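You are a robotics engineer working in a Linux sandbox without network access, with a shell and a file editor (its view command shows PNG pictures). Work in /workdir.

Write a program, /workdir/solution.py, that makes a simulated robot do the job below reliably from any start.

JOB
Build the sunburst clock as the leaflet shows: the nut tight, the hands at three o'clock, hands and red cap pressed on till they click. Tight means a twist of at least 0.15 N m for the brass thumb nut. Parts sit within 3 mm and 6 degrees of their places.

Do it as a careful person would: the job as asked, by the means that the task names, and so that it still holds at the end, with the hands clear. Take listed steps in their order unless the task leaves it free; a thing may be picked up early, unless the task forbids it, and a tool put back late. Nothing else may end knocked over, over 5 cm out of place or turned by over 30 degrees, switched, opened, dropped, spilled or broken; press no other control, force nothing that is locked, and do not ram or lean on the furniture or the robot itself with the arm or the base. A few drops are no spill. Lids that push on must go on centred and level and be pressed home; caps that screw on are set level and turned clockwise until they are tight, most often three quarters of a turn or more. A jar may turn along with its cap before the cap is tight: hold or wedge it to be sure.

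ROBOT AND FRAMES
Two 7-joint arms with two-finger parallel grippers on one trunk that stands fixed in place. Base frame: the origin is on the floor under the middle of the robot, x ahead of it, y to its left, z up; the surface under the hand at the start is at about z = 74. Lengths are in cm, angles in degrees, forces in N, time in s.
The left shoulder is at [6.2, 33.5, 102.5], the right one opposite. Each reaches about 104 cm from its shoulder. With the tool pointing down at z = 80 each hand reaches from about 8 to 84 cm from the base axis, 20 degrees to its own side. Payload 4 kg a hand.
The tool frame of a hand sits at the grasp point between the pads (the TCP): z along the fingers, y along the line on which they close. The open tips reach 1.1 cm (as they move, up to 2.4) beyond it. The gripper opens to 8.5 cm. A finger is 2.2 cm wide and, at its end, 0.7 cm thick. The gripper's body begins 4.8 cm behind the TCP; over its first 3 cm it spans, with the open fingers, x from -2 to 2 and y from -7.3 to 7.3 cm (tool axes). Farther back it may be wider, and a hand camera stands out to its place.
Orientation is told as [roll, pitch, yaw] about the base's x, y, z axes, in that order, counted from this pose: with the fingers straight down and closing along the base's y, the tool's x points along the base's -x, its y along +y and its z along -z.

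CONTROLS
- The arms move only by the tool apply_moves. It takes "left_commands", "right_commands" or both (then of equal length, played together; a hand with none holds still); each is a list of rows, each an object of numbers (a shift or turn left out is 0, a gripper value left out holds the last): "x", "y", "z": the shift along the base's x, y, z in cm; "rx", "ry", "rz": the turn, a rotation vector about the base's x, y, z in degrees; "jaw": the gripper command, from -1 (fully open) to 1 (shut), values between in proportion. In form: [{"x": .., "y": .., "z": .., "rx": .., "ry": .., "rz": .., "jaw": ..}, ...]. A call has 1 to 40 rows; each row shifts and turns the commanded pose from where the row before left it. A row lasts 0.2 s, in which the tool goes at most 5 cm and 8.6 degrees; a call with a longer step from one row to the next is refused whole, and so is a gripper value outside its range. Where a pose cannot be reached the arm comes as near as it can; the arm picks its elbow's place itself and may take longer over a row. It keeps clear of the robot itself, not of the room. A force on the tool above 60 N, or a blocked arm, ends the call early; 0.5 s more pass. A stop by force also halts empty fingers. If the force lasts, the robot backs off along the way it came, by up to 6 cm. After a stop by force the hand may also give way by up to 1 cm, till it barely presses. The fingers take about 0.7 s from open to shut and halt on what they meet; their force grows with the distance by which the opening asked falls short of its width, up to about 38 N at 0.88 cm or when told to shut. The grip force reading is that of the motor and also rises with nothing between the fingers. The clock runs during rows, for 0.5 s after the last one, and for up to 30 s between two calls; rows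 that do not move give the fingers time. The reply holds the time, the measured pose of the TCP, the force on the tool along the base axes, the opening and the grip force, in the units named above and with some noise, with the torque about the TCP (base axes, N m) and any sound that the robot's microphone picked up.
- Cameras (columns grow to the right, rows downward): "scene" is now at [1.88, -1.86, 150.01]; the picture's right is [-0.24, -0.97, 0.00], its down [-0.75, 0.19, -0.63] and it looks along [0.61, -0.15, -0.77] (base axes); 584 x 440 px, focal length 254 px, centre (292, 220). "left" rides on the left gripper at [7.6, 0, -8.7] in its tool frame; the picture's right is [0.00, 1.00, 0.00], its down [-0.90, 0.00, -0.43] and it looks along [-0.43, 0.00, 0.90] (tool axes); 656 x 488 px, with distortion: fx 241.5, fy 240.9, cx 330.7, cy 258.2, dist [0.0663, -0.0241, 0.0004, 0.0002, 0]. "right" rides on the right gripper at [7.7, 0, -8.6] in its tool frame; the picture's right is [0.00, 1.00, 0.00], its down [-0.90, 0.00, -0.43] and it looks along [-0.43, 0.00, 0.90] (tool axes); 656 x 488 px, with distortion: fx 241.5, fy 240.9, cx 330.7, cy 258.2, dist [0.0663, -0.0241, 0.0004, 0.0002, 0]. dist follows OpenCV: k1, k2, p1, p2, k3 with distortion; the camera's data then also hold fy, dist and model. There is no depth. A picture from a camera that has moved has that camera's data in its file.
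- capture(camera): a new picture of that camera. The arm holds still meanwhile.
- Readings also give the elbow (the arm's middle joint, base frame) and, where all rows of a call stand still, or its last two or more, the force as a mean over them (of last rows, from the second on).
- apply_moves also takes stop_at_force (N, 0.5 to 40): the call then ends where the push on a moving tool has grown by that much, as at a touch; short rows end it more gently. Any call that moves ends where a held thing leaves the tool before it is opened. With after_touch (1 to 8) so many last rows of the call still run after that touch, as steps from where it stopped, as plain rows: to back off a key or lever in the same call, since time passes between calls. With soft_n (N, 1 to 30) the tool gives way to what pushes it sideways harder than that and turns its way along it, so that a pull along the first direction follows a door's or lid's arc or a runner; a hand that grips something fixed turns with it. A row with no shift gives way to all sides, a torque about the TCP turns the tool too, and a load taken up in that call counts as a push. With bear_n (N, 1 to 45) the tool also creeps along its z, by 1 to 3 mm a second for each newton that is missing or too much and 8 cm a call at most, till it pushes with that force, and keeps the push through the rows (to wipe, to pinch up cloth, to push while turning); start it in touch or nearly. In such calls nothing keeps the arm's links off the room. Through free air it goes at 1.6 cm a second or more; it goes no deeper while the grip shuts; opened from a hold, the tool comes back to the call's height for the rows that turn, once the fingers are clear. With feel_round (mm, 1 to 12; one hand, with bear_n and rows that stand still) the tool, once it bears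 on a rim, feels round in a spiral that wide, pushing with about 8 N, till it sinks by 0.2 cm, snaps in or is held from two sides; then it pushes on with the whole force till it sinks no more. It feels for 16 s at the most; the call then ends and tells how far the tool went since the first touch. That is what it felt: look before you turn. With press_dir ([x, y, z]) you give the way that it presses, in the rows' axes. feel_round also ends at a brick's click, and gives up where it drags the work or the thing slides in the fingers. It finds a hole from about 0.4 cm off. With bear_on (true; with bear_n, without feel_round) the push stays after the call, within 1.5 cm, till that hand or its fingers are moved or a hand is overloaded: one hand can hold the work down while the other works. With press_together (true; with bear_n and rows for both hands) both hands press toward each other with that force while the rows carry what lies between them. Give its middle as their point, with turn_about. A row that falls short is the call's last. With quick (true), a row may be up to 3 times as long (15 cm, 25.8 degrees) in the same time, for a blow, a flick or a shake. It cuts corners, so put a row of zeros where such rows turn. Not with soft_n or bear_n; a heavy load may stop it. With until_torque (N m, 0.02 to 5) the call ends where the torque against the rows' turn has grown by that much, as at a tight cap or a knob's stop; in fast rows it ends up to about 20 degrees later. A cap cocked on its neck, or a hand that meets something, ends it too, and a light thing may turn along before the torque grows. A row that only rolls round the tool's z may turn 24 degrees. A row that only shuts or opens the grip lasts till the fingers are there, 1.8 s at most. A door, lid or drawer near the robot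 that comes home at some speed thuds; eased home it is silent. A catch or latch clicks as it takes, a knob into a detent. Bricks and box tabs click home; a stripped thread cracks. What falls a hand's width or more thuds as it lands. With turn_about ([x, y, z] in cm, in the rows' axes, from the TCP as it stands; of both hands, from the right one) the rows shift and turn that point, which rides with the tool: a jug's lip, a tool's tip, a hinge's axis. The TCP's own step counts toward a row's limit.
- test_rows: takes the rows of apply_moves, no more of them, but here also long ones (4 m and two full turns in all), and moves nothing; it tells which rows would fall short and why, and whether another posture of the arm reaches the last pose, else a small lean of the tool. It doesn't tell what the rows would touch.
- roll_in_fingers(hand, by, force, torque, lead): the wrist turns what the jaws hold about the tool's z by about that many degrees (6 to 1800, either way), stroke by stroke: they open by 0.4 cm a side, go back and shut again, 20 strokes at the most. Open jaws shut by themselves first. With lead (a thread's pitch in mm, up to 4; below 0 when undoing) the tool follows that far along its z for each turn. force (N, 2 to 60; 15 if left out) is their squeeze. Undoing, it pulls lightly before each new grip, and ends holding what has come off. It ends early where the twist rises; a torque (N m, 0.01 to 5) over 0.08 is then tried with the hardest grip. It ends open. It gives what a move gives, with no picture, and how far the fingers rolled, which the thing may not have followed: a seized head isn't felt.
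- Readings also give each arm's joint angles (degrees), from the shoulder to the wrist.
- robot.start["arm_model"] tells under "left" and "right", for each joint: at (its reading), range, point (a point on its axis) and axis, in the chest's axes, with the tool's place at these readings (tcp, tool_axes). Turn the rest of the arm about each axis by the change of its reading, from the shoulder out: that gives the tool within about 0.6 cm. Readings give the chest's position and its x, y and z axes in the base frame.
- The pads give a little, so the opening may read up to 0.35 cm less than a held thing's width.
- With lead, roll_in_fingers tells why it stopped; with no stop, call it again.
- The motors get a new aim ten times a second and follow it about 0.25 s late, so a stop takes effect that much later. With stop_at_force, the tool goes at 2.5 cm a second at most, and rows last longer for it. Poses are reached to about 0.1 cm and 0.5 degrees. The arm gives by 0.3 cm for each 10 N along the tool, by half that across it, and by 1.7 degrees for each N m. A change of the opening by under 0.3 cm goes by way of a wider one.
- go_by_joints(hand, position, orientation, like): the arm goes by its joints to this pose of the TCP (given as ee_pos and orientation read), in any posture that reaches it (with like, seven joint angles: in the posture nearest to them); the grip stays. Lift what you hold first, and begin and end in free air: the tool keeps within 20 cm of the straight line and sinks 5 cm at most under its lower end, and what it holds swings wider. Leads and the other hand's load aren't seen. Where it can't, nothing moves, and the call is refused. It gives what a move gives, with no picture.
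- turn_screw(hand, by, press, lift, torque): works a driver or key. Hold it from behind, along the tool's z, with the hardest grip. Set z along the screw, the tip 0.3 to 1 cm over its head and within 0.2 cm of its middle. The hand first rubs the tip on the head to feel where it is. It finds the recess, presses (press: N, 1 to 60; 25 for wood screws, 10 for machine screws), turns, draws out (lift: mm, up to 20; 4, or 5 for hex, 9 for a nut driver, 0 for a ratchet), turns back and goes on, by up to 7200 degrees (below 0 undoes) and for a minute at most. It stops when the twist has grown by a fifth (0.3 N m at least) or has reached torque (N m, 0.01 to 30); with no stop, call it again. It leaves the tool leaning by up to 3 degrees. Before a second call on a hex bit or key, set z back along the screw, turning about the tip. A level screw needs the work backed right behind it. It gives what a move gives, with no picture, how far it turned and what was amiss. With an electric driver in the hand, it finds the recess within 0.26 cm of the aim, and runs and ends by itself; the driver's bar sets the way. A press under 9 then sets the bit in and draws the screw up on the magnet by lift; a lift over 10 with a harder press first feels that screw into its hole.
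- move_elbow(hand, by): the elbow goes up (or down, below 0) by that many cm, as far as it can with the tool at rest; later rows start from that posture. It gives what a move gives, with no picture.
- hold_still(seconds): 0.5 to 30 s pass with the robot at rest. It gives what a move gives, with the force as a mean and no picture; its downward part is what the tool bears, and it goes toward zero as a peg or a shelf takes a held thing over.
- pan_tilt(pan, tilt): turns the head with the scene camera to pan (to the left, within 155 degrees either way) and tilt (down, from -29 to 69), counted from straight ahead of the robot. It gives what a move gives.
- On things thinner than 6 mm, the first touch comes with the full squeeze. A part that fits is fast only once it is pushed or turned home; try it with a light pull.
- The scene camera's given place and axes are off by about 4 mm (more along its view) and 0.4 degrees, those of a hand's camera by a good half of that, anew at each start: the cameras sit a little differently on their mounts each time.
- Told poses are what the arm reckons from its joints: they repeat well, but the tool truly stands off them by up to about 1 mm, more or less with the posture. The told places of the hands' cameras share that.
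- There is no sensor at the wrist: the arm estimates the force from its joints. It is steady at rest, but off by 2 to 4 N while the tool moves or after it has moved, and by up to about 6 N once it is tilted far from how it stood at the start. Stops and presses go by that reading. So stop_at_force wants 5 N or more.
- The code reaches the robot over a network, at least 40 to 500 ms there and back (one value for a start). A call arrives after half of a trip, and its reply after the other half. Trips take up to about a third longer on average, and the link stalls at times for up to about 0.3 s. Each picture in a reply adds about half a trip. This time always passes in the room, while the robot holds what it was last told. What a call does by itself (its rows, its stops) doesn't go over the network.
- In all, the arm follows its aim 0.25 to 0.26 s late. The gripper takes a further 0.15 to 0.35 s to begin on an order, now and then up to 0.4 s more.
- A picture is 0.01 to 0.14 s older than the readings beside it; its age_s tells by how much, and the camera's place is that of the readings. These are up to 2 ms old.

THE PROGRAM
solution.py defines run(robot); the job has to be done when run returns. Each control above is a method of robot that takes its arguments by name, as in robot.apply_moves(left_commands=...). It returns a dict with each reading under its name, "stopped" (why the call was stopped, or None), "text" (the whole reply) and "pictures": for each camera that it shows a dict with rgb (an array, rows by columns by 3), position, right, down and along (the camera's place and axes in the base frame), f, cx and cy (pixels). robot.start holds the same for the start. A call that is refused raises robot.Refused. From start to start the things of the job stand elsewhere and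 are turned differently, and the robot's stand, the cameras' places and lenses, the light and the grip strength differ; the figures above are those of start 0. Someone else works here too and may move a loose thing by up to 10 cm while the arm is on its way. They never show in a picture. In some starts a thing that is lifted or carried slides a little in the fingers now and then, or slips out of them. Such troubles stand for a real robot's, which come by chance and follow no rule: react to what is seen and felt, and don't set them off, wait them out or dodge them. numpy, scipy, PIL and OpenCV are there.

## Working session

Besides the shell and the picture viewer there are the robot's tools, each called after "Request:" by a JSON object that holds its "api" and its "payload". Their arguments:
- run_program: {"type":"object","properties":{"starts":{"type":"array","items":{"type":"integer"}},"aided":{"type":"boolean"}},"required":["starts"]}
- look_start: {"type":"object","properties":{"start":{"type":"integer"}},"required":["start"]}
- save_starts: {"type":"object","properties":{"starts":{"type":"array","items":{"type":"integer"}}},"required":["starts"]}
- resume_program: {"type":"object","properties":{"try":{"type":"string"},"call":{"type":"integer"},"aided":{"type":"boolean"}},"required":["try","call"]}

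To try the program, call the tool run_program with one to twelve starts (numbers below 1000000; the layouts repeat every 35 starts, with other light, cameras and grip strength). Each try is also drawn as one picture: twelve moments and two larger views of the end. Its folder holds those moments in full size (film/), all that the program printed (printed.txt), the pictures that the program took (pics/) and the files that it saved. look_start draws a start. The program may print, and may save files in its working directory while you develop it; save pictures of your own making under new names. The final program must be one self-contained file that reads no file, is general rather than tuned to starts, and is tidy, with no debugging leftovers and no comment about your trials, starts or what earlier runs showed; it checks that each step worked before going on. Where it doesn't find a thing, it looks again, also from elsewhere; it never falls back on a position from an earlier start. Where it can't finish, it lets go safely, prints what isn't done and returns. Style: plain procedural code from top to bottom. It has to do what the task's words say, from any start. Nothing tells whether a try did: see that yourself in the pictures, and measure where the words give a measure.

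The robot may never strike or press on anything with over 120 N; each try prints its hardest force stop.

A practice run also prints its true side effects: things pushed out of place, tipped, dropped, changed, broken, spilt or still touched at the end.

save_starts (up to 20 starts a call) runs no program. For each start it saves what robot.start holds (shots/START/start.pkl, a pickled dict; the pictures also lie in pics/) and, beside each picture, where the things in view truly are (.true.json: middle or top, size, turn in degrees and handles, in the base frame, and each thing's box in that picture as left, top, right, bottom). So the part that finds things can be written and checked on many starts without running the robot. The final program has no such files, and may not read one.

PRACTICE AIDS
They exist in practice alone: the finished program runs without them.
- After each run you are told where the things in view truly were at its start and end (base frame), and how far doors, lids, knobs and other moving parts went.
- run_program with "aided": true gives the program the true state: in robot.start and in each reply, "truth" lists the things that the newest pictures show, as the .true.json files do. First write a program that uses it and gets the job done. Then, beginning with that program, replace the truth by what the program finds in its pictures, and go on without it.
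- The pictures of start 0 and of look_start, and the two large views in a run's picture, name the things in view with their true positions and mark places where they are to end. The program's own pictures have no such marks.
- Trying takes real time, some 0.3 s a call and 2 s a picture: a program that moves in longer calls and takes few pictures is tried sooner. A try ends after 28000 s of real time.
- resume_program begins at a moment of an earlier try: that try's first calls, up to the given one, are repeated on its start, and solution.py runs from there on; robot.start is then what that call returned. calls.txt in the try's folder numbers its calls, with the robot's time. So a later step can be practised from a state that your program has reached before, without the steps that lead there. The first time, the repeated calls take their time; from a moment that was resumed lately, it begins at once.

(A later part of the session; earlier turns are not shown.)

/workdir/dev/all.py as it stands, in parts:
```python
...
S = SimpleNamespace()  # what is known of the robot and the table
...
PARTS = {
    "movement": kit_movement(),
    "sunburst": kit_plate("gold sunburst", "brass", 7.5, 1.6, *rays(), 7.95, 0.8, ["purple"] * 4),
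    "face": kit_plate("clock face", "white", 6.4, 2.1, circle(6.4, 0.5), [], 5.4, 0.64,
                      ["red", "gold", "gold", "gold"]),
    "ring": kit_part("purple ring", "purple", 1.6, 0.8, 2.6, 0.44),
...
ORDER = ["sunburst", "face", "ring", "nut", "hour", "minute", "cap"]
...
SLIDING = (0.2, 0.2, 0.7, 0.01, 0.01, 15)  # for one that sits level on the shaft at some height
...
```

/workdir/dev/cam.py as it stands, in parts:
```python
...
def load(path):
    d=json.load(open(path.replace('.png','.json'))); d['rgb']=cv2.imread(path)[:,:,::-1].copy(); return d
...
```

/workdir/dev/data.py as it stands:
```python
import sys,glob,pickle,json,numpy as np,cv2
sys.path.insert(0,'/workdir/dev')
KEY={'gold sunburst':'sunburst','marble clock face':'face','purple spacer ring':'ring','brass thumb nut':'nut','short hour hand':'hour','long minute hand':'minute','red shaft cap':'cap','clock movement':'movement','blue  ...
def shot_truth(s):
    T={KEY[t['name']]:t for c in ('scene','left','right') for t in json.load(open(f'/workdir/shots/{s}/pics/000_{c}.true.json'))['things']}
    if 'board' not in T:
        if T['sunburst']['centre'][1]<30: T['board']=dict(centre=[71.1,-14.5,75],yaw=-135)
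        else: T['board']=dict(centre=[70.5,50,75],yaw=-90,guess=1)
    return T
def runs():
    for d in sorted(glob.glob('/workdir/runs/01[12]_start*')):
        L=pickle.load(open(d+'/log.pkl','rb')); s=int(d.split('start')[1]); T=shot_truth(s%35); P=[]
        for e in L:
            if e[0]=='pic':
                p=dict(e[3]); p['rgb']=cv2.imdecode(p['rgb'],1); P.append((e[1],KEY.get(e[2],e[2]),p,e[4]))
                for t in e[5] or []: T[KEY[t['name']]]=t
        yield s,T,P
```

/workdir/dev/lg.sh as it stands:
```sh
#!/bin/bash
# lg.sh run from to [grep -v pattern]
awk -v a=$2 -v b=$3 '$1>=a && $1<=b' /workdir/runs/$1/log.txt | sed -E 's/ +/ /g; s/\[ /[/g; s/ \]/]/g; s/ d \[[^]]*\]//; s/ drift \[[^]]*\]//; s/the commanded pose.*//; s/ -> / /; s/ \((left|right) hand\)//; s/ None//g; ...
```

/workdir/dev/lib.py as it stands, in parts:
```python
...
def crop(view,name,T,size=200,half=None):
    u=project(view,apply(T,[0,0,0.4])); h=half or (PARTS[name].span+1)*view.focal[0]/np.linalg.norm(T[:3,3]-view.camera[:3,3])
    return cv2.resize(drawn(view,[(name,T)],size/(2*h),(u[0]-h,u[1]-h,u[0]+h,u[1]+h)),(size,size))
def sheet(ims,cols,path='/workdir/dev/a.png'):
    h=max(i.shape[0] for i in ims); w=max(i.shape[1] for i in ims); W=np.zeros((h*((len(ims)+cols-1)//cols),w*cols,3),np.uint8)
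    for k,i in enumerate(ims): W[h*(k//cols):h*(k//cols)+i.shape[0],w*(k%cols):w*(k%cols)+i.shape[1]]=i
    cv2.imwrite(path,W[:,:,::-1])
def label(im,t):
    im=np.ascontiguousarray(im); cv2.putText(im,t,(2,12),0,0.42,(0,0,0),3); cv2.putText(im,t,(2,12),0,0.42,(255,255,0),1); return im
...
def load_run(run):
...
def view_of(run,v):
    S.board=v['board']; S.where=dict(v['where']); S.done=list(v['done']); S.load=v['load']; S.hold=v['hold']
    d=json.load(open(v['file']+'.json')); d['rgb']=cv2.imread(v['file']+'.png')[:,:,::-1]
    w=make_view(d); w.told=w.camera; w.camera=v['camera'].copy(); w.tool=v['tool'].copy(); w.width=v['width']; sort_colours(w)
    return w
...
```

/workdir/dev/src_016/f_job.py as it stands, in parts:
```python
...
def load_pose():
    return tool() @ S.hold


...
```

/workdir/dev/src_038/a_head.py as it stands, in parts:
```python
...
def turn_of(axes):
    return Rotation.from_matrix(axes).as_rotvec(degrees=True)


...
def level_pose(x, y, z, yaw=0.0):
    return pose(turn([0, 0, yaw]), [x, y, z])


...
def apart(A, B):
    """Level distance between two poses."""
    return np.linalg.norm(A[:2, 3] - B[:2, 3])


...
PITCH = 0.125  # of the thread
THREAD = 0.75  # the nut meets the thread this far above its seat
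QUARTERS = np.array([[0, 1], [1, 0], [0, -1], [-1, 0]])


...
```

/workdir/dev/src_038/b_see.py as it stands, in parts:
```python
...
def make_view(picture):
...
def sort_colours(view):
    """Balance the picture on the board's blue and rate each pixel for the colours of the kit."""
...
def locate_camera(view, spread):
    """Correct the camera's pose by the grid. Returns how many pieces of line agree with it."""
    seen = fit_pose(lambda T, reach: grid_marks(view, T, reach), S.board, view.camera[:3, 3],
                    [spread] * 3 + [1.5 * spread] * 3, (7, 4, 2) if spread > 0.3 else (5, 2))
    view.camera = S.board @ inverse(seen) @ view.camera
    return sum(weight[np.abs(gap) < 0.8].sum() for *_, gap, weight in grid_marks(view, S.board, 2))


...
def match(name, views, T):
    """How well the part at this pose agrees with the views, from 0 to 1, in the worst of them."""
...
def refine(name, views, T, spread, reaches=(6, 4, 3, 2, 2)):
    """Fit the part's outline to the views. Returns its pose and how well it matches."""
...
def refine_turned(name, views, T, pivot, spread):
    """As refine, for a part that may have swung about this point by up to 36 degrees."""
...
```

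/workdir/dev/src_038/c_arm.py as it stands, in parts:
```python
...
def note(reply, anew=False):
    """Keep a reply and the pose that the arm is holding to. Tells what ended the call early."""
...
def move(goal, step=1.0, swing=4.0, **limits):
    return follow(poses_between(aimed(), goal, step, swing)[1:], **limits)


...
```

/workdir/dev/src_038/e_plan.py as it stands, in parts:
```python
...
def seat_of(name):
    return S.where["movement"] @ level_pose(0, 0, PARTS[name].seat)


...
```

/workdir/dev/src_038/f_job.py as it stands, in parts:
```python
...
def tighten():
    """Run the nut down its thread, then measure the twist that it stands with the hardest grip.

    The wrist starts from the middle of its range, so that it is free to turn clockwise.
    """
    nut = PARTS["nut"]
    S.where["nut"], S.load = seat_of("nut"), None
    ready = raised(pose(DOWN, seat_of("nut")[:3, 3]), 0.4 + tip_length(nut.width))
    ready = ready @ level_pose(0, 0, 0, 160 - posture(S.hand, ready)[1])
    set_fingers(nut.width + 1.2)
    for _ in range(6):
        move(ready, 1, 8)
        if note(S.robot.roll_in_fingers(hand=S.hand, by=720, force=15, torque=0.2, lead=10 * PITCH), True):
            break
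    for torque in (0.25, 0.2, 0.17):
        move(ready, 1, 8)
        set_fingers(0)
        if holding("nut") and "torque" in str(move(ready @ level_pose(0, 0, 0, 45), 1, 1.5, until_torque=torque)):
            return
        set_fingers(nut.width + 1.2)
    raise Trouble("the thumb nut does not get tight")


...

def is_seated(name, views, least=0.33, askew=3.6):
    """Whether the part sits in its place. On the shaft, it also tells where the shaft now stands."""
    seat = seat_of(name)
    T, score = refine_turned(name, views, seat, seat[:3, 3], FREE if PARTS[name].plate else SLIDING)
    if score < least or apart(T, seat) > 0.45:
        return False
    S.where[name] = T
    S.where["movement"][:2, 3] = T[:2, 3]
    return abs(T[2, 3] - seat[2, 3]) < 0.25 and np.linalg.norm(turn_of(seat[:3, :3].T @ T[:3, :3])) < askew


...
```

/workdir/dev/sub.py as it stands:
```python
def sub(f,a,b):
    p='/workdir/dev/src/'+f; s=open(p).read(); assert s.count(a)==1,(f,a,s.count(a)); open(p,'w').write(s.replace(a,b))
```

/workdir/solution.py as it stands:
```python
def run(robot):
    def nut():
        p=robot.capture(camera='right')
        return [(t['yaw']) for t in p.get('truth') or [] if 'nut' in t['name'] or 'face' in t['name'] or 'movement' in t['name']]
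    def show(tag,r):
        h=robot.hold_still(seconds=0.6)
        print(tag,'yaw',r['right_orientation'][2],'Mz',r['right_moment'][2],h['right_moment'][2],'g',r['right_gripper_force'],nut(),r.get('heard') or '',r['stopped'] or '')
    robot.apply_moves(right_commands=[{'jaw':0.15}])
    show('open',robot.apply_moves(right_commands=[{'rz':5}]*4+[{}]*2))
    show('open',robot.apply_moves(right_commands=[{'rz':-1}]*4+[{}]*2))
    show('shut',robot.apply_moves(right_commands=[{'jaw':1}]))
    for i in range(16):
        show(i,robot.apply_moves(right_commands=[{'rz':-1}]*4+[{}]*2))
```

```bash
cd /workdir/runs; for d in 00[2-9]_* 010_* 013_* 014_* 015_* 017_* 018_* 02[0-4]_* 029_* 030_*; do echo "== $d $(wc -l < $d/printed.txt) $(wc -l < $d/calls.txt) $(head -c 150 $d/printed.txt | head -1)"; done | cut -c1-170
```

```text
== 002_start1   
== 004_start3 44 40 ['Refused', '__class__', '__delattr__', '__dict__', '__dir__', '__doc__', '__eq__', '__firstlineno__', '__format__', '__ge__', '__getattr__', '__getat
== 005_start3 81 94 go left [62.5 40.  90. ] [0, 0, 0] -> [62.55, 40.04, 90.01] [0.1, 0.2, 0.0] [8.6, 44.4, 30.8, 72.3, -22.4, 69.3, -157.2] None [] t 2.1
== 006_start3 119 119 go left [55 40 86] [0, 0, 0] -> [54.97, 39.98, 86.06] [0.1, 0.1, -0.1] [10.5, 38.4, 30.0, 92.9, -22.2, 54.9, -152.8] None [] t 2.1
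== 007_start14 45 45 go [44.98 48.12 88.  ] 0 [44.95, 48.15, 87.97] [0.0, 0.0, 0.1] F [-0.9, 1.0, 0.3] M [-0.23, -0.18, -0.02] w 8.51 0.1 q7 -130.6 t 2.0 {}
== 008_start14 46 67 PIC start ([62.5, 40.0, 79.4], -42.0, 0)
== 009_start14 51 106 go [62.47 40.03 81.  ] 193 [62.43, 40.06, 80.98] [-0.1, 0.0, -166.5] F [0.6, 0.1, 0.0] M [-0.24, -0.01, 0.01] w 3.56 0.1 q7 -3.4 t 291.2 {}
== 010_start14 204 247 jaw [62.48, 40.03, 81.04] [-0.1, -0.1, 121.4] F [-0.1, 0.3, -0.4] M [-0.08, -0.13, -0.04] w 3.46 0.1 q7 56.3 t 325.6 {}
== 013_start0 3 297 done ['sunburst', 'face', 'ring', 'nut', 'hour', 'minute', 'cap'] t 659 cpu 19 calls 297
== 013_start14 10 366 Not done: thumb nut, hour hand, minute hand, red cap; the thumb nut is not to be found.
== 014_start0 9 48 [2.5, 2, -1, 0, 0, 5] 10 [8 3 0] [-4  2  2] | [6 3 4] [-4  0  1] | [6 3 3] [-4  0  1] | [6 3 3] [-4  0  1] | [6 3 3] [-4  0  1]
== 015_start0 5 236 s [72.44, -15.77, 84.84] [0.2, 0.1, 135.4] [0.1, -0.1, -1.3] 560.5 None None {}
== 017_start2 41 245 s None [72.35, -16.0, 81.02] [0.2, -0.2, -154.4] F [-0.6, -1.5, -1.8] M [0.21, -0.07, -0.08] w 3.55 0.0 None
== 018_start2 5 393 0.1 0.1 mean -0.094 sd 0.065 [-0.19, -0.08, -0.16, 0.01, -0.16, -0.15, -0.08, -0.11, -0.17, -0.16, -0.03, -0.15, -0.07, -0.14, 0.09, -0.06, -0.04, -0.
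== 020_start3 19 247 [{'name': 'brass thumb nut', 'centre': [62.5, 40.0, 78.7], 'size': [2.4, 2.4, 0.9], 'yaw': 153.0, 'tilt': 0, 'foot_top_z': [78.2, 79.1]}, {'name': 'l
== 021_start2 11 426 0.1 3 mean -0.106 sd 0.058 [103.0, 118.0, -136.0, -135.0] [-0.11, -0.14, -0.15, -0.07, -0.13, -0.17, -0.07, -0.12, -0.13, -0.19, -0.14, -0.09, -0.11,
== 022_start6 27 109 t: 232.8
== 023_start2 7 11 [ 7.66  0.03 -8.69] [-19.96 -19.99  88.34] [45.31, -30.13, 107.98] [45.31, -30.13, 107.98] [-0.1, 0.0, -0.1]
== 024_start2 15 27 [ 7.66  0.03 -8.69] [-19.96 -19.99  88.34] [45.31, -30.13, 107.98] [-0.1, 0.0, -0.1] world diff [ 0. -0.  0.]
== 029_start145 2 232 done ['sunburst', 'face', 'ring', 'nut', 'hour', 'minute', 'cap'] t 665 cpu 32 calls 232
== 030_start145 23 131 t: 478.5bash: 002_start1/printed.txt: No such file or directory
bash: 002_start1/calls.txt: No such file or directory
head: cannot open '002_start1/printed.txt' for reading: No such file or directory
```

```bash
cd /workdir/runs; for d in 018_start2 021_start2; do echo == $d; cut -c1-110 $d/printed.txt; tail -n 22 $d/solution.py | cut -c1-150 | tail -n 14; done; echo == 020; cut -c1-140 020_start3/printed.txt | tail -n 17
```

```text
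== 018_start2
0.1 0.1 mean -0.094 sd 0.065 [-0.19, -0.08, -0.16, 0.01, -0.16, -0.15, -0.08, -0.11, -0.17, -0.16, -0.03, -0.1
1 20.7 mean 0.016 sd 0.061 [-0.02, 0.1, 0.0, 0.06, 0.01, 0.07, 0.0, 0.08, -0.08, 0.07, 0.02, -0.02, 0.08, 0.02
0.1 0.0 mean -0.098 sd 0.064 [-0.01, -0.08, -0.06, -0.09, -0.23, -0.08, -0.19, -0.15, -0.08, -0.06, -0.12, -0.
1 20.1 mean 0.019 sd 0.066 [0.0, 0.08, 0.1, 0.03, 0.05, -0.1, 0.01, -0.03, -0.03, -0.01, -0.12, 0.13, 0.1, 0.1
-0.3 0.0 mean -0.078 sd 0.049 [-0.19, -0.08, -0.09, -0.07, -0.08, -0.03, -0.11, -0.12, -0.09, -0.02, -0.16, -0
import numpy as np
def run(robot):
    r=robot.start
    for jaw in (0.1,1,0.1,1,-0.3):
        r=robot.apply_moves(right_commands=[{'jaw':0.1}])
        r=robot.apply_moves(right_commands=[{'rz':6}]*15+[{},{}])
        r=robot.apply_moves(right_commands=[{'jaw':jaw}])
        M=[]
        for k in range(30):
            r=robot.apply_moves(right_commands=[{'rz':-1.5}]*2+[{},{}]); M.append(r['right_moment'][2])
        print(jaw,r['right_gripper_force'],'mean %.3f sd %.3f'%(np.mean(M),np.std(M)),M)
== 021_start2
0.1 3 mean -0.106 sd 0.058 [103.0, 118.0, -136.0, -135.0] [-0.11, -0.14, -0.15, -0.07, -0.13, -0.17, -0.07, -0
1 0.7 mean 0.043 sd 0.064 [100.0, 116.0, -138.0, -136.0] [-0.1, 0.05, 0.15, 0.16, 0.1, 0.09, 0.07, 0.03, 0.08,
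1 3 mean 0.035 sd 0.076 [98.0, 115.0, -138.0, -136.0] [0.14, 0.2, 0.05, 0.03, 0.12, 0.0, -0.01, 0.0, -0.01, -0
1 8 mean 0.037 sd 0.091 [96.0, 114.0, -138.0, -136.0] [0.1, 0.04, -0.03, -0.08, 0.16, 0.08, 0.05, -0.02, 0.21,
[0.05, 0.05, 0.05, 0.05, 0.04, 0.02]
0.1 0.1 [21, 21, 21, 21]
0.1 0.15 [21, 21, 21, 21]
0.1 0.2 [21, 21, 21, 21]
1 0.1 [4, 2, 12, 2]
1 0.15 [21, 10, 20, 20]
1 0.2 [19, 21, 21, 20]
    for jaw,step in ((0.1,3),(1,0.7),(1,3),(1,8)):
        mv([{'jaw':0.1}]); mv([{'rz':6}]*int(step*20/6)+[{},{}]); mv([{'jaw':jaw}])
        M=[]
        for k in range(20):
            r=mv([{'rz':-step}]); M.append(r[h+'_moment'][2])
        print(jaw,step,'mean %.3f sd %.3f'%(np.mean(M),np.std(M)),yaws(),M)
    print([mv([{}])[h+'_moment'][2] for k in range(6)])
    for jaw in (0.1,1):
      for tq in (0.1,0.15,0.2):
        out=[]
        for k in range(4):
            mv([{'jaw':0.1}]); r=mv([{'rz':5}]*4+[{},{}]); r=mv([{'jaw':jaw}]); y=r[h+'_orientation'][2]
            r=mv([{'rz':-1.5}]*14,until_torque=tq); out.append(round((y-r[h+'_orientation'][2])%360))
        print(jaw,tq,out)
== 020
44.5 [153.0, 34.0, -92.0, -91.0]
134.6 [150.0, 34.0, -92.0, -91.0] 0.11 [np.float64(0.1), np.float64(0.1), np.float64(0.11), np.float64(0.12)] 2.3 None None
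132.2 [147.0, 33.0, -92.0, -91.0] 0.12 [np.float64(0.09), np.float64(0.11), np.float64(0.08), np.float64(0.18)] 2.3 None None
129.4 [144.0, 32.0, -92.0, -91.0] 0.21 [np.float64(0.17), np.float64(0.21), np.float64(0.21), np.float64(0.24)] 2.3 None None
126.4 [142.0, 32.0, -93.0, -91.0] 0.23 [np.float64(0.23), np.float64(0.18), np.float64(0.26), np.float64(0.23)] 2.3 None None
123.6 [139.0, 31.0, -93.0, -91.0] 0.19 [np.float64(0.24), np.float64(0.13), np.float64(0.15), np.float64(0.23)] 2.3 None None
120.9 [136.0, 31.0, -93.0, -91.0] 0.25 [np.float64(0.22), np.float64(0.25), np.float64(0.28), np.float64(0.24)] 2.3 None None
118.3 [134.0, 30.0, -93.0, -91.0] 0.22 [np.float64(0.2), np.float64(0.24), np.float64(0.15), np.float64(0.29)] 2.3 None None
115.5 [132.0, 29.0, -93.0, -91.0] 0.34 [np.float64(0.26), np.float64(0.33), np.float64(0.36), np.float64(0.41)] 2.3 None None
112.8 [130.0, 29.0, -93.0, -91.0] 0.37 [np.float64(0.35), np.float64(0.39), np.float64(0.37), np.float64(0.36)] 2.3 None None
110.1 [128.0, 28.0, -93.0, -91.0] 0.40 [np.float64(0.37), np.float64(0.45), np.float64(0.36), np.float64(0.43)] 2.3 None None
107.4 [126.0, 27.0, -93.0, -91.0] 0.40 [np.float64(0.44), np.float64(0.35), np.float64(0.43), np.float64(0.39)] 2.38 None None
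104.5 [124.0, 26.0, -94.0, -91.0] 0.44 [np.float64(0.42), np.float64(0.44), np.float64(0.45), np.float64(0.44)] 2.38 None None
101.8 [122.0, 26.0, -94.0, -91.0] 0.38 [np.float64(0.4), np.float64(0.38), np.float64(0.35), np.float64(0.41)] 2.38 None None
98.7 [120.0, 25.0, -94.0, -91.0] 0.37 [np.float64(0.27), np.float64(0.37), np.float64(0.42), np.float64(0.43)] 2.38 None None
95.8 [119.0, 24.0, -94.0, -91.0] 0.40 [np.float64(0.39), np.float64(0.37), np.float64(0.45), np.float64(0.38)] 2.38 None None
93.3 [118.0, 24.0, -94.0, -91.0] 0.39 [np.float64(0.3), np.float64(0.4), np.float64(0.43), np.float64(0.42)] 2.42 None None
```

```bash
cd /workdir/runs; cat 020_start3/solution.py | cut -c1-200 | head -30; grep -n roll_in 020_start3/calls.txt; for d in 037_start1010 037_start1014 037_start1018; do ../dev/lg.sh $d 0 400 | grep -A6 ' tighten' | cut -c1-150; done
```

```text
import numpy as np
def run(robot):
    r=robot.start
    h='left'
    def mv(rows,**k): return robot.apply_moves(**{h+'_commands':rows},**k)
    def yaws():
        t={x['name']:x for x in robot.capture(camera=h)['truth']}
        return [t[n]['yaw'] if n in t else None for n in ('brass thumb nut','purple spacer ring','marble clock face','clock movement')]
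    print([x for x in robot.capture(camera=h)['truth'] if 'nut' in x['name']])
    M=[]
    for k in range(12):
        r=mv([{'rz':2}]*2+[{},{}]); M.append(r[h+'_moment'][2])
    b=np.mean(M); print('free',b,np.std(M))
    r=mv([{'jaw':1}]); print(r[h+'_gripper_force'],yaws())
    for k in range(16):
        M=[]
        for j in range(4):
            r=mv([{'rz':-0.7}]); M.append(round(r[h+'_moment'][2]-b,2))
        print(r[h+'_orientation'][2],yaws(),'%.2f'%np.mean(M),M,r[h+'_grip_width'],r.get('heard'),r['stopped'])
147:147 386.9 s roll_in_fingers
149:149 447.4 s roll_in_fingers
151:151 508.6 s roll_in_fingers
154 369 tighten
157 375 ~ roll_ 720.0 [62.42, 40.03, 80.94] F [-0.2, 1.2, 0.2] M [-0.29, -0.2, -0.04] w 3.56
159 430 ~ roll_ 720.0 [62.37, 39.92, 80.92] F [0.0, 0.7, 0.1] M [-0.07, -0.09, 0.06] w 3.59
161 485 ~ roll_ 720.0 [62.4, 39.94, 81.01] F [-0.5, 1.0, 0.1] M [-0.1, -0.04, 0.05] w 3.56
163 540 ~ roll_ the twist at the wrist rose to the torque asked for 2.0 [62.49, 39.94, 81.02] F [-0.7, -0.7, 0.5] M [0.11, -0.11, 0.09] w 3.56
166 556 ~ apply row 4: the torque grew by the amount asked [62.44, 39.94, 81.06] F [0.3, 0.5, 0.1] M [-0.1, 0.05, 0.09] w 2.35
174 573 is_seated True [62.36 39.98 78.67] y-89.9 t0.0 | true [62.5, 40.0, 78.7] -137.0 0 err [-0.14 -0.02 -0.03] q 0.40
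116 259 tighten
119 262 ~ roll_ 720.0 [72.48, -15.92, 80.76] F [3.1, 1.2, 2.3] M [-0.24, 0.41, -0.03] w 3.55
121 316 ~ roll_ 720.0 [72.48, -15.81, 80.89] F [0.0, 0.4, 1.5] M [-0.2, 0.03, -0.09] w 3.55
123 372 ~ roll_ 720.0 [72.51, -15.92, 80.74] F [1.6, 0.8, 1.4] M [-0.13, 0.37, -0.06] w 3.55
125 426 ~ roll_ the twist at the wrist rose to the torque asked for 32.0 [72.51, -15.93, 80.87] F [1.6, -0.7, 0.1] M [0.09, 0.18, 0.05] w 3.55
128 444 ~ apply row 8: the torque grew by the amount asked [72.58, -15.89, 80.97] F [1.4, 0.2, 1.6] M [-0.06, 0.16, 0.05] w 2.37
136 460 is_seated True [72.47 -16.02 78.71] y-136.0 t0.0 | true [72.5, -15.9, 78.7] -167.0 0 err [-0.03 -0.12 0.01] q 0.53
142 276 tighten
145 280 ~ roll_ 720.0 [62.52, 40.02, 80.69] F [0.4, -1.3, 0.8] M [0.07, -0.02, -0.05] w 3.56
147 334 ~ roll_ 720.0 [62.5, 40.03, 80.7] F [0.4, -2.2, 0.4] M [0.5, 0.08, -0.03] w 3.56
149 389 ~ roll_ 720.0 [62.43, 40.01, 80.72] F [1.5, -2.0, 1.1] M [0.39, 0.29, 0.07] w 3.56
151 444 ~ roll_ the twist at the wrist rose to the torque asked for 12.0 [62.55, 39.99, 80.96] F [1.1, -4.3, 0.2] M [0.63, 0.18, -0.05] w 3.52
154 458 ~ apply row 3: the torque grew by the amount asked [62.56, 39.97, 81.03] F [0.9, -1.9, 1.6] M [0.31, 0.22, -0.02] w 2.36
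162 473 is_seated True [62.41 40.05 78.72] y-89.9 t0.0 | true [62.5, 40.0, 78.7] 137.0 0 err [-0.09 0.05 0.02] q 0.51
```

```bash
cd /workdir; cat > solution.py <<'E'
def run(robot):
    h='left'
    def mv(rows,**k): return robot.apply_moves(**{h+'_commands':rows},**k)
    def yaws():
        t={x['name']:x for x in robot.capture(camera=h)['truth']}
        return [int(t[n]['yaw']) for n in ('brass thumb nut','clock movement')]
    print(yaws())
    for tq in (0.03,0.05,0.08,0.1,0.15,0.15,0.2,0.2,0.25,0.25,0.3,0.35,0.4,0.5,0.6):
        mv([{'jaw':0.1}]); r=mv([{'rz':4}]*4+[{},{}]); r=mv([{'jaw':1}]); y=r[h+'_orientation'][2]; g=r[h+'_gripper_force']
        r=mv([{'rz':-0.6}]*36,until_torque=tq); t=round((y-r[h+'_orientation'][2])%360)
        print(tq,'grip',g,'turned',t,'stop' if r['stopped'] else '-',yaws(),r.get('heard') or '')
    for k in range(3):
        mv([{'jaw':0.1}])
        r=robot.roll_in_fingers(hand=h,by=200,force=15,torque=0.2,lead=1.25)
        print('roll',r['stopped'],r.get('fingers rolled'),r.get('heard'),yaws())
    for tq in (0.1,0.2,0.3,0.4):
        mv([{'jaw':0.1}]); r=mv([{'rz':-4}]*4+[{},{}]); r=mv([{'jaw':1}]); y=r[h+'_orientation'][2]
        r=mv([{'rz':0.6}]*30,until_torque=tq); t=round((r[h+'_orientation'][2]-y)%360)
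        print('undo',tq,'turned',t,'stop' if r['stopped'] else '-',yaws(),r.get('heard') or '')
E
```

```text
(no output)
```

Request:
{"api": "resume_program", "payload": {"try": "020_start3", "call": 151, "aided": true}}

```text
start 3: the program ran to its end; ended at 793 s after 105 calls; force stops 0; side effects: clock movement is still touched; picture: runs/044_start3/film.png
truly, at the start (base frame, cm): gold sunburst middle [62.8, 61.2, 75.7], turned 9.0 degrees; marble clock face middle [65.8, 20.7, 75.7], turned 29.0 degrees; purple spacer ring middle [75.7, 6.8, 75.2], turned 37.0 degrees; brass thumb nut middle [64.4, 8.3, 75.2], turned 150.0 degrees; short hour hand middle [45.9, 21.5, 75.2], turned 98.0 degrees; long minute hand middle [48.8, 14.6, 75.2], turned -4.0 degrees; red shaft cap middle [57.9, 2.7, 75.4], turned -172.0 degrees; clock movement middle [62.5, 40.0, 78.3], turned -90.0 degrees; blue project board middle [60.5, 40.0, 75.0], turned -90.0 degrees
truly, at the end (base frame, cm): gold sunburst middle [62.5, 40.0, 77.3], turned -92.0 degrees; marble clock face middle [62.4, 40.0, 77.8], turned -92.0 degrees; purple spacer ring middle [62.5, 40.0, 77.8], turned 28.0 degrees; brass thumb nut middle [62.5, 40.0, 78.7], turned 120.0 degrees; short hour hand middle [45.9, 21.5, 75.2], turned 98.0 degrees; long minute hand middle [48.8, 14.6, 75.2], turned -4.0 degrees; red shaft cap middle [57.9, 2.7, 75.4], turned -172.0 degrees; clock movement middle [62.5, 40.0, 78.3], turned -89.0 degrees; blue project board middle [60.5, 40.0, 75.0], turned -90.0 degrees; clock leaflet middle [93.4, 43.3, 87.3], turned -92.0 degrees
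[153, -91]
0.03 grip 43.7 turned 4 stop [149, -90] 
0.05 grip 44.3 turned 1 stop [149, -90] 
0.08 grip 43.8 turned 6 stop [143, -91] 
0.1 grip 44.3 turned 2 stop [141, -91] 
0.15 grip 43.9 turned 1 stop [140, -91] 
0.15 grip 43.3 turned 1 stop [139, -91] 
0.2 grip 43.9 turned 8 stop [135, -91] 
0.2 grip 43.3 turned 1 stop [135, -91] 
0.25 grip 43.9 turned 3 stop [134, -91] 
0.25 grip 44.3 turned 18 stop [131, -91] 
0.3 grip 43.7 turned 19 stop [129, -91] 
0.35 grip 43.9 turned 20 stop [127, -91] 
0.4 grip 43.5 turned 19 stop [124, -91] 
0.5 grip 43.8 turned 21 - [121, -91] 
0.6 grip 43.9 turned 21 - [118, -91] 
roll the twist at the wrist rose to the torque asked for 2.0 None [120, -89]
roll the grip shut on nothing 1.0 None [119, -90]
roll None 200.0 None [119, -91]
undo 0.1 turned 1 stop [120, -90] 
undo 0.2 turned 18 - [120, -89] 
undo 0.3 turned 18 - [120, -89] 
undo 0.4 turned 18 - [120, -89]
```

```bash
cd /workdir/dev; export OMP_NUM_THREADS=1; cat > t40.py <<'E'
from lib import *
run='038_start5007'
calls=[l.split() for l in open(f'/workdir/runs/{run}/calls.txt')]; caps=[int(c[0]) for c in calls if c[3]=='capture']
files=sorted([f[:-5] for f in glob.glob(f'/workdir/runs/{run}/pics/*.json') if not f.endswith('.true.json') and '/000_' not in f],key=lambda f:int(f.split('/')[-1].split('_')[0])); m=dict(zip(caps,files))
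S.board=level_pose(71.086,-14.486,74.8,-135); S.where={'movement':level_pose(72.5,-15.9,74.8,-135)}; S.done=['sunburst','face','ring']
def get(c):
    d=json.load(open(m[c]+'.json')); d['rgb']=cv2.imread(m[c]+'.png')[:,:,::-1]; w=make_view(d); sort_colours(w); locate_camera(w,0.4); locate_camera(w,0.12); return w
ims=[]
for cs in ((207,210),(238,241)):
    ws=[get(c) for c in cs]; seat=seat_of('nut'); T,q=refine('nut',ws,seat,SLIDING)
    print(cs,(T-seat)[:3,3].round(2),q,[round(match('nut',[w],T),2) for w in ws]); ims+=[label(crop(w,'nut',T,200),'%d'%c) for w,c in zip(ws,cs)]
for run in ('037_start1010','037_start1016'):
    V=load_run(run); L=open(f'/workdir/runs/{run}/log.txt').read().split('\n'); c=[int(l.split()[0]) for l in L if l.strip().endswith('tighten')][-1]
    ws=[view_of(run,v) for v in [v for v in V if v['call']>c][:2]]; T,q=refine('nut',ws,seat_of('nut'),SLIDING); ims+=[label(crop(w,'nut',T,200),'%s %.2f'%(run[-4:],match('nut',[w],T))) for w in ws]
sheet(ims,4)
E
python3 t40.py
```

```text
(207, 210) [-0.04 -0.02  0.28] 0.6213265973120924 [np.float64(0.76), np.float64(0.62)]
(238, 241) [-0.04 -0.04  0.2 ] 0.6179064399706792 [np.float64(0.77), np.float64(0.62)]
```

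View /workdir/dev/a.png

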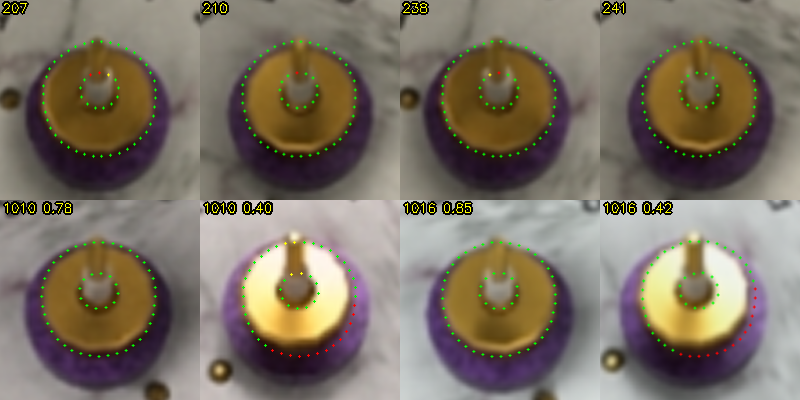

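```bash
cd /workdir/dev; export OMP_NUM_THREADS=1; cat > t41.py <<'E'
from lib import *
from multiprocessing import Pool
def one(d):
    run=d.split('/')[-1]; V=load_run(run); L=open(d+'/log.txt').read().split('\n'); out=[]; n=None; seen=set()
    for l in L:
        if ' bring ' in l: n=l.split()[-2]
        if 'is_seated -> True' in l and n not in seen:
            seen.add(n); c=int(l.split()[0]); ws=[view_of(run,v) for v in [v for v in V if v['call']<=c][-2:]]
            if PARTS[n].plate: continue
            seat=seat_of(n); row=[n]; keep=PARTS[n].shapes
            for shapes in (keep,[s for s in keep if s[0]!='hole']):
                PARTS[n].shapes=shapes; T,q=refine_turned(n,ws,seat,seat[:3,3],SLIDING); row+=[T[2,3]-seat[2,3],q,apart(T,seat)]
            PARTS[n].shapes=keep; out.append(row)
    return out
with Pool(2) as p: R=sum(p.map(one,sorted(glob.glob('/workdir/runs/026_*')+glob.glob('/workdir/runs/03[679]_*'))),[])
for n in ORDER[2:]:
    A=np.array([r[1:] for r in R if r[0]==n]); print(n,len(A),'| with hole z',np.percentile(A[:,0],[0,50,100]).round(2),'q min %.2f xy max %.2f'%(A[:,1].min(),A[:,2].max()),'| without',np.percentile(A[:,3],[0,50,100]).round(2),'q min %.2f xy max %.2f'%(A[:,4].min(),A[:,5].max()))
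E
python3 t41.py; sed -i "s/^ims=\[\]/ims=[]; PARTS['nut'].shapes=PARTS['nut'].shapes[:1]/" t40.py; python3 t40.py
```

```text
ring 37 | with hole z [-0.    0.03  0.06] q min 0.75 xy max 0.14 | without [-0.01  0.03  0.06] q min 0.75 xy max 0.14
nut 37 | with hole z [-0.01  0.06  0.28] q min 0.40 xy max 0.03 | without [-0.06  0.05  0.15] q min 0.38 xy max 0.05
hour 37 | with hole z [-0.08  0.06  0.16] q min 0.63 xy max 0.17 | without [-0.09  0.05  0.13] q min 0.63 xy max 0.17
minute 37 | with hole z [0.01 0.08 0.13] q min 0.66 xy max 0.15 | without [-0.01  0.07  0.12] q min 0.66 xy max 0.14
cap 37 | with hole z [-0.15 -0.1  -0.07] q min 0.86 xy max 0.16 | without [-0.15 -0.1  -0.07] q min 0.86 xy max 0.16
(207, 210) [-0.02 -0.05  0.14] 0.5802732446873571 [np.float64(0.77), np.float64(0.58)]
(238, 241) [-0.03 -0.06  0.15] 0.590289660080071 [np.float64(0.8), np.float64(0.59)]
```

```bash
cd /workdir/dev; python3 - <<'E'
from sub import sub
sub('f_job.py','''    """Run the nut down its thread, then measure the twist that it stands with the hardest grip.

    The wrist starts from the middle of its range, so that it is free to turn clockwise.
    """
    nut = PARTS["nut"]
    S.where["nut"], S.load = seat_of("nut"), None
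''','''    """Run the nut down its thread, then turn it with the hardest grip till it stands a measured twist.

    The wrist starts from the middle of its range, so that it is free to turn clockwise.
    Where the fingers slide before a twist is reached, a lesser one is tried, down to just over TIGHT.
    """
    nut = PARTS["nut"]
    rolls = 6 if load_pose()[2, 3] > seat_of("nut")[2, 3] + THREAD / 2 else 0
    S.where["nut"], S.load = seat_of("nut"), None
''')
sub('f_job.py','''    for _ in range(6):
        move(ready, 1, 8)
        if note(''','''    for _ in range(rolls):
        move(ready, 1, 8)
        if note(''')
sub('f_job.py','''    for torque in (0.25, 0.2, 0.17):''','''    for torque in (TIGHT + 0.2, TIGHT + 0.12, TIGHT + 0.06, TIGHT + 0.02):''')
sub('a_head.py','''THREAD = 0.75  # the nut meets the thread this far above its seat
''','''THREAD = 0.75  # the nut meets the thread this far above its seat
TIGHT = 0.15  # N m
''')
sub('f_job.py','''def is_seated(name, views, least=0.33, askew=3.6):''','''def is_seated(name, views, least=0.25, askew=3.6):''')
sub('f_job.py','''    return abs(T[2, 3] - seat[2, 3]) < 0.25 and np.linalg.norm(turn_of(seat[:3, :3].T @ T[:3, :3])) < askew
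''','''    level = abs(T[2, 3] - seat[2, 3]) < (0.45 if name == "nut" else 0.25)  # the nut's height is hard to see
    return level and np.linalg.norm(turn_of(seat[:3, :3].T @ T[:3, :3])) < askew
''')
E
grep -h -B1 ' tighten' ../runs/0{25,26,36,37,39}_*/log.txt | grep lower | awk '{print $NF}' | sort -n | sed -n '1p;2p;$p' | tr '\n' ' '; cd ..; dev/mk.sh
```

```text
78.91 78.93 79.21 1445 ../solution.py
```

```bash
cd /workdir && ls dev | head -100 && cat dev/mk.sh && wc -l solution.py && ls -d 04* | tail
```

```text
T.pkl
a.png
all.py
avg.pkl
avg.py
b.png
base.py
base2.py
cache.py
cam.py
cams.pkl
chk.py
col.py
collect.py
data.py
drop.py
final_028.py
final_038.py
giveup.py
lg.sh
lib.py
mk.sh
mkresume.sh
mont.py
scenes0.png
scenes1.png
scenes2.png
slips.py
src
src_016
src_028
src_036
src_038
sub.py
sun.pkl
t1.py
t10.py
t11.py
t12.py
t13.py
t14.py
t15.py
t16.py
t17.py
t18.py
t19.py
t2.py
t20.py
t21.py
t22.py
t23.py
t24.py
t25.py
t26.py
t27.py
t28.py
t29.py
t3.py
t30.pkl
t30.py
t31.py
t32.py
t33.py
t34.py
t35.py
t36.py
t37.py
t38.py
t39.py
t4.py
t40.py
t41.py
t5.pkl
t5.py
t6.py
t7.py
t8.py
t9.py
tab.py
tab.txt
#!/bin/bash
cd /workdir/dev
if [ "$1" = final ]; then cat src/[a-y]_*.py > ../solution.py; else cat src/[a-z]_*.py > ../solution.py; fi
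python3 -m py_compile ../solution.py && wc -l ../solution.py; rm -rf ../__pycache__
1445 solution.pyls: cannot access '04*': No such file or directory
```

```bash
cd /workdir && cat dev/src/f_job.py
```

```text
# ---------------------------------------------------------------- handling the parts

def holding(name):
    return abs(reading("grip_width") - PARTS[name].width) < 0.35 and reading("gripper_force") > 5


def take_hold(name, grasp):
    """Shut the fingers on the part, after a last look from just above it."""
    part = PARTS[name]
    S.failed.append(S.where[name] @ grasp)
    travel(raised(S.where[name] @ grasp, 3), opening_for(name))
    T, score = refine(name, [look()], S.where[name], LYING)
    if score < 0.35 or apart(T, S.where[name]) > 0.6:
        raise Trouble(f"the {part.title} is no longer where it was")
    S.where[name] = T
    if move(T @ grasp, 0.5, stop_at_force=10) and (tool() - T @ grasp)[2, 3] > 0.3:
        raise Trouble(f"the fingers met something on their way to the {part.title}")
    set_fingers(0)
    if not holding(name):
        raise Trouble(f"the fingers missed the {part.title}")
    S.failed.pop()
    S.load, S.hold = name, inverse(tool()) @ T
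    S.hold[1, 3] -= min(apply(S.hold, part.handles), key=np.linalg.norm)[1]


def draw_clear():
    """Draw a load that lies under the sunburst's rays out from there."""
    room = room_from_sunburst(S.load, load_pose())
    if "sunburst" in S.done and room < 0.3 and load_pose()[2, 3] < BOARD_TOP + 0.8:
        way_out = (0.5 - room) * away_from_clock(load_pose())
        move(level_pose(*way_out[:2], 0.15) @ aimed(), 0.3, stop_at_force=10)


def check_load():
    """See how the load sits in the fingers."""
    part, view = PARTS[S.load], look()
    spread = (0.5, 0.5, 0.5, 5, 5, 5) if part.plate else (0.3, 0.3, 0.03, 0.01, 0.01, 10)
    handle = apply(view.tool, min(apply(S.hold, part.handles), key=np.linalg.norm))
    T, score = refine_turned(S.load, [view], view.tool @ S.hold, handle, spread)
    slid, slid_score = refine(S.load, [view], T, (0.4, 0.4, 0.4, 0.01, 0.01, 10))
    if slid_score > score + 0.15 and abs(slid[2, 3] - T[2, 3]) < 0.8:
        T, score = slid, slid_score
    if not holding(S.load) or score < 0.25:
        raise Trouble(f"the {part.title} is not in the fingers as it should be")
    S.hold = inverse(view.tool) @ T


def line_up(target):
    """Correct the tool's pose till the load is seen at the target."""
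    for _ in range(3):
        check_load()
        miss = inverse(target) @ aimed() @ S.hold
        if move(target @ inverse(S.hold), 0.5, 2, stop_at_force=12):
            raise Trouble(f"the {PARTS[S.load].title} cannot be lined up")
        if np.linalg.norm(miss[:2, 3]) < 0.15 and np.linalg.norm(turn_of(miss[:3, :3])) < 1.5:
            return


def lower(target, force):
    """Lower the load to the target, or till it bears with this force. Tells how far above it is."""
    move(target @ inverse(S.hold), 0.25, 2, stop_at_force=force)
    return load_pose()[2, 3] - target[2, 3]


def let_go():
    """Open the fingers a little and draw the hand up."""
    if S.load:
        S.where[S.load], S.load = load_pose(), None
    set_fingers(min(reading("grip_width") + 1.3, OPEN))
    move(raised(aimed(), 3))


def set_down(place):
    travel(raised(place, 1) @ inverse(S.hold))
    check_load()
    lower(place, 6)
    let_go()


def thread_on(name, seat):
    """Bring the load over the shaft and down along it."""
    part = PARTS[name]
    if not on_shaft(load_pose()):
        above = raised(seat, SPINDLE + 0.5 - part.seat)
        travel(above @ inverse(S.hold))
        line_up(above)
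    if part.marks:
        nearly = raised(seat, 3.3 - part.seat if part.plate else 0.7)
        if lower(nearly, 8) < 0.3:
            line_up(nearly)
    end = raised(seat, THREAD * (name == "nut"))
    lower(raised(end, 0 if part.plate else -1.2), 8)
    for _ in range(0 if part.plate else 2):
        if load_pose()[2, 3] > end[2, 3] + 0.35:
            send([{}] * 3, bear_n=4, feel_round=4)
            lower(raised(end, -1.2), 8)
    if load_pose()[2, 3] > end[2, 3] + 0.45:
        raise Trouble(f"the {part.title} does not go down the shaft")


def has_clicked():
    """Whether the part being mounted has snapped in since it last popped off."""
    return any(sound in S.heard.split("pop")[-1] for sound in ("snap", "click"))


def press_home(name):
    """Press the load on till it clicks and let it go. If it is not fast then, press on its top."""
    if not has_clicked():
        move(raised(aimed(), -1.8), 0.1, stop_at_force=16)
    let_go()
    if not has_clicked():
        top = raised(seat_of(name), PARTS[name].height + tip_length(0.9))[:3, 3]
        onto = pose(aimed()[:3, :3], top)
        set_fingers(0.9)
        move(raised(onto, 2))
        move(raised(onto, -1.2), 0.15, stop_at_force=16)
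        move(raised(onto, 3))
    if not has_clicked():
        raise Trouble(f"the {PARTS[name].title} did not click")


def tighten():
    """Run the nut down its thread, then turn it with the hardest grip till it stands a measured twist.

    The wrist starts from the middle of its range, so that it is free to turn clockwise.
    Where the fingers slide before a twist is reached, a lesser one is tried, down to just over TIGHT.
    """
    nut = PARTS["nut"]
    rolls = 6 if load_pose()[2, 3] > seat_of("nut")[2, 3] + THREAD / 2 else 0
    S.where["nut"], S.load = seat_of("nut"), None
    ready = raised(pose(DOWN, seat_of("nut")[:3, 3]), 0.4 + tip_length(nut.width))
    ready = ready @ level_pose(0, 0, 0, 160 - posture(S.hand, ready)[1])
    set_fingers(nut.width + 1.2)
    for _ in range(rolls):
        move(ready, 1, 8)
        if note(S.robot.roll_in_fingers(hand=S.hand, by=720, force=15, torque=0.2, lead=10 * PITCH), True):
            break
    for torque in (TIGHT + 0.2, TIGHT + 0.12, TIGHT + 0.06, TIGHT + 0.02):
        move(ready, 1, 8)
        set_fingers(0)
        if holding("nut") and "torque" in str(move(ready @ level_pose(0, 0, 0, 45), 1, 1.5, until_torque=torque)):
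            return
        set_fingers(nut.width + 1.2)
    raise Trouble("the thumb nut does not get tight")


def look_at_clock(name):
    """Two views of the place of this part."""
    span, views = PARTS[name].span, []
    for roll in (225, 135):
        go_to_see(seat_of(name)[:3, 3], roll, [0.9 + 0.2 * span, 0, 8.4 + 0.4 * span])
        views.append(look())
    return views


def is_seated(name, views, least=0.25, askew=3.6):
    """Whether the part sits in its place. On the shaft, it also tells where the shaft now stands."""
    seat = seat_of(name)
    T, score = refine_turned(name, views, seat, seat[:3, 3], FREE if PARTS[name].plate else SLIDING)
    if score < least or apart(T, seat) > 0.45:
        return False
    S.where[name] = T
    S.where["movement"][:2, 3] = T[:2, 3]
    level = abs(T[2, 3] - seat[2, 3]) < (0.45 if name == "nut" else 0.25)  # the nut's height is hard to see
    return level and np.linalg.norm(turn_of(seat[:3, :3].T @ T[:3, :3])) < askew


def follow_face():
    """Tightening drags the face round a little; let the hands' places go along with it."""
    seat = seat_of("face")
    T, score = refine_turned("face", look_at_clock("face"), seat, seat[:3, 3], SLIDING)
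    if score < 0.4:
        return False
    drag = yaw_of(inverse(seat) @ T)
    S.where["movement"] = S.where["movement"] @ level_pose(0, 0, 0, drag - np.clip(drag / 2, -1.5, 1.5))
    return True


def recover(trouble):
    """Put down what is still held and draw the open hand up; straighten out an arm that got stuck."""
    if S.load and (not on_shaft(load_pose()) or load_pose()[2, 3] > BOARD_TOP + SPINDLE - 0.5):
        S.where[S.load] = load_pose()
        goals = [raised(T, 1) @ inverse(S.hold) for _, T in free_places(S.load)]
        for goal in [T for T in goals if np.isfinite(effort(S.hand, S.load, T[None], 3)[0])][:1]:
            with suppress(Trouble):
                travel(goal)
    if S.load:
        with suppress(Trouble):
            lower(raised(load_pose(), TABLE_TOP - load_pose()[2, 3]), 6)
    let_go()
    if str(trouble) == OUT_OF_REACH:
        move(raised(aimed(), 8), 3)
        move(pose(aimed()[:3, :3], rest_pose(S.hand)[:3, 3]), 3)
        unfold()


def bring(name, to_clock):
    """One go at moving the part: to its seat if it can be, else to a handier place."""
    inspect(name)
    if tilt_of(S.where[name]) > 60 and not PARTS[name].marks:
        hand, grasp, goal = plan_righting(name)
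    elif to_clock or room_from_sunburst(name, S.where[name]) < 1.3:
        hand, grasp, goal = plan(name, to_clock)
    else:
        return True
    use(hand)
    take_hold(name, grasp)
    draw_clear()
    check_load()
    if not on_shaft(goal):
        set_down(goal)
        return False
    thread_on(name, goal)
    if name == "nut":
        tighten()
    if PARTS[name].clicks:
        press_home(name)
    else:
        let_go()
    return is_seated(name, look_at_clock(name))


def persist(step, *arguments):
    """Repeat a step till it has worked, or give it up."""
    reason, S.troubles = "it does not come out right", 0
    for _ in range(12):
        try:
            if step(*arguments):
                return
        except (Trouble, S.robot.Refused) as trouble:
            reason, S.troubles = trouble, S.troubles + 1
            recover(trouble)
    raise Trouble(reason)


def run(robot):
    """Find the kit, clear the room that the sunburst needs, mount the parts in order and check the clock."""
    vars(S).update(robot=robot, reply=robot.start, where={}, done=[], failed=[], troubles=0, load=None,
                   heard="", aim={}, lens={}, mount={}, bias={}, drift={})
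    for S.hand in SIDE:
        S.lens[S.hand] = inverse(told_tool()) @ make_view(robot.start["pictures"][S.hand]).camera
        S.bias[S.hand] = S.drift[S.hand] = np.eye(4)
        S.aim[S.hand] = told_tool()
    try:
        for S.hand in SIDE:
            unfold()
        persist(find_movement)
        persist(survey, ORDER)
        for name in ORDER:
            if name not in S.where or room_from_sunburst(name, S.where[name]) < 2:
                persist(bring, name, False)
        for name in ORDER:
            S.heard = ""
            persist(bring, name, True)
            S.done.append(name)
            if name == "nut":
                persist(follow_face)
        views = look_at_clock("minute")
        for name in ("sunburst", "face", "hour", "minute"):
            if not is_seated(name, views, 0.2, 5.5):
                S.done.remove(name)
        if S.done != ORDER:
            raise Trouble("it has not stayed in its place")
    except (Trouble, robot.Refused) as trouble:
        print(f"Not done: {', '.join(PARTS[name].title for name in ORDER if name not in S.done)}; {trouble}.")
    if "movement" in S.where:
        with suppress(Trouble, robot.Refused):
            go_to_see(seat_of("cap")[:3, 3], 180, [4, 0, 16])
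```

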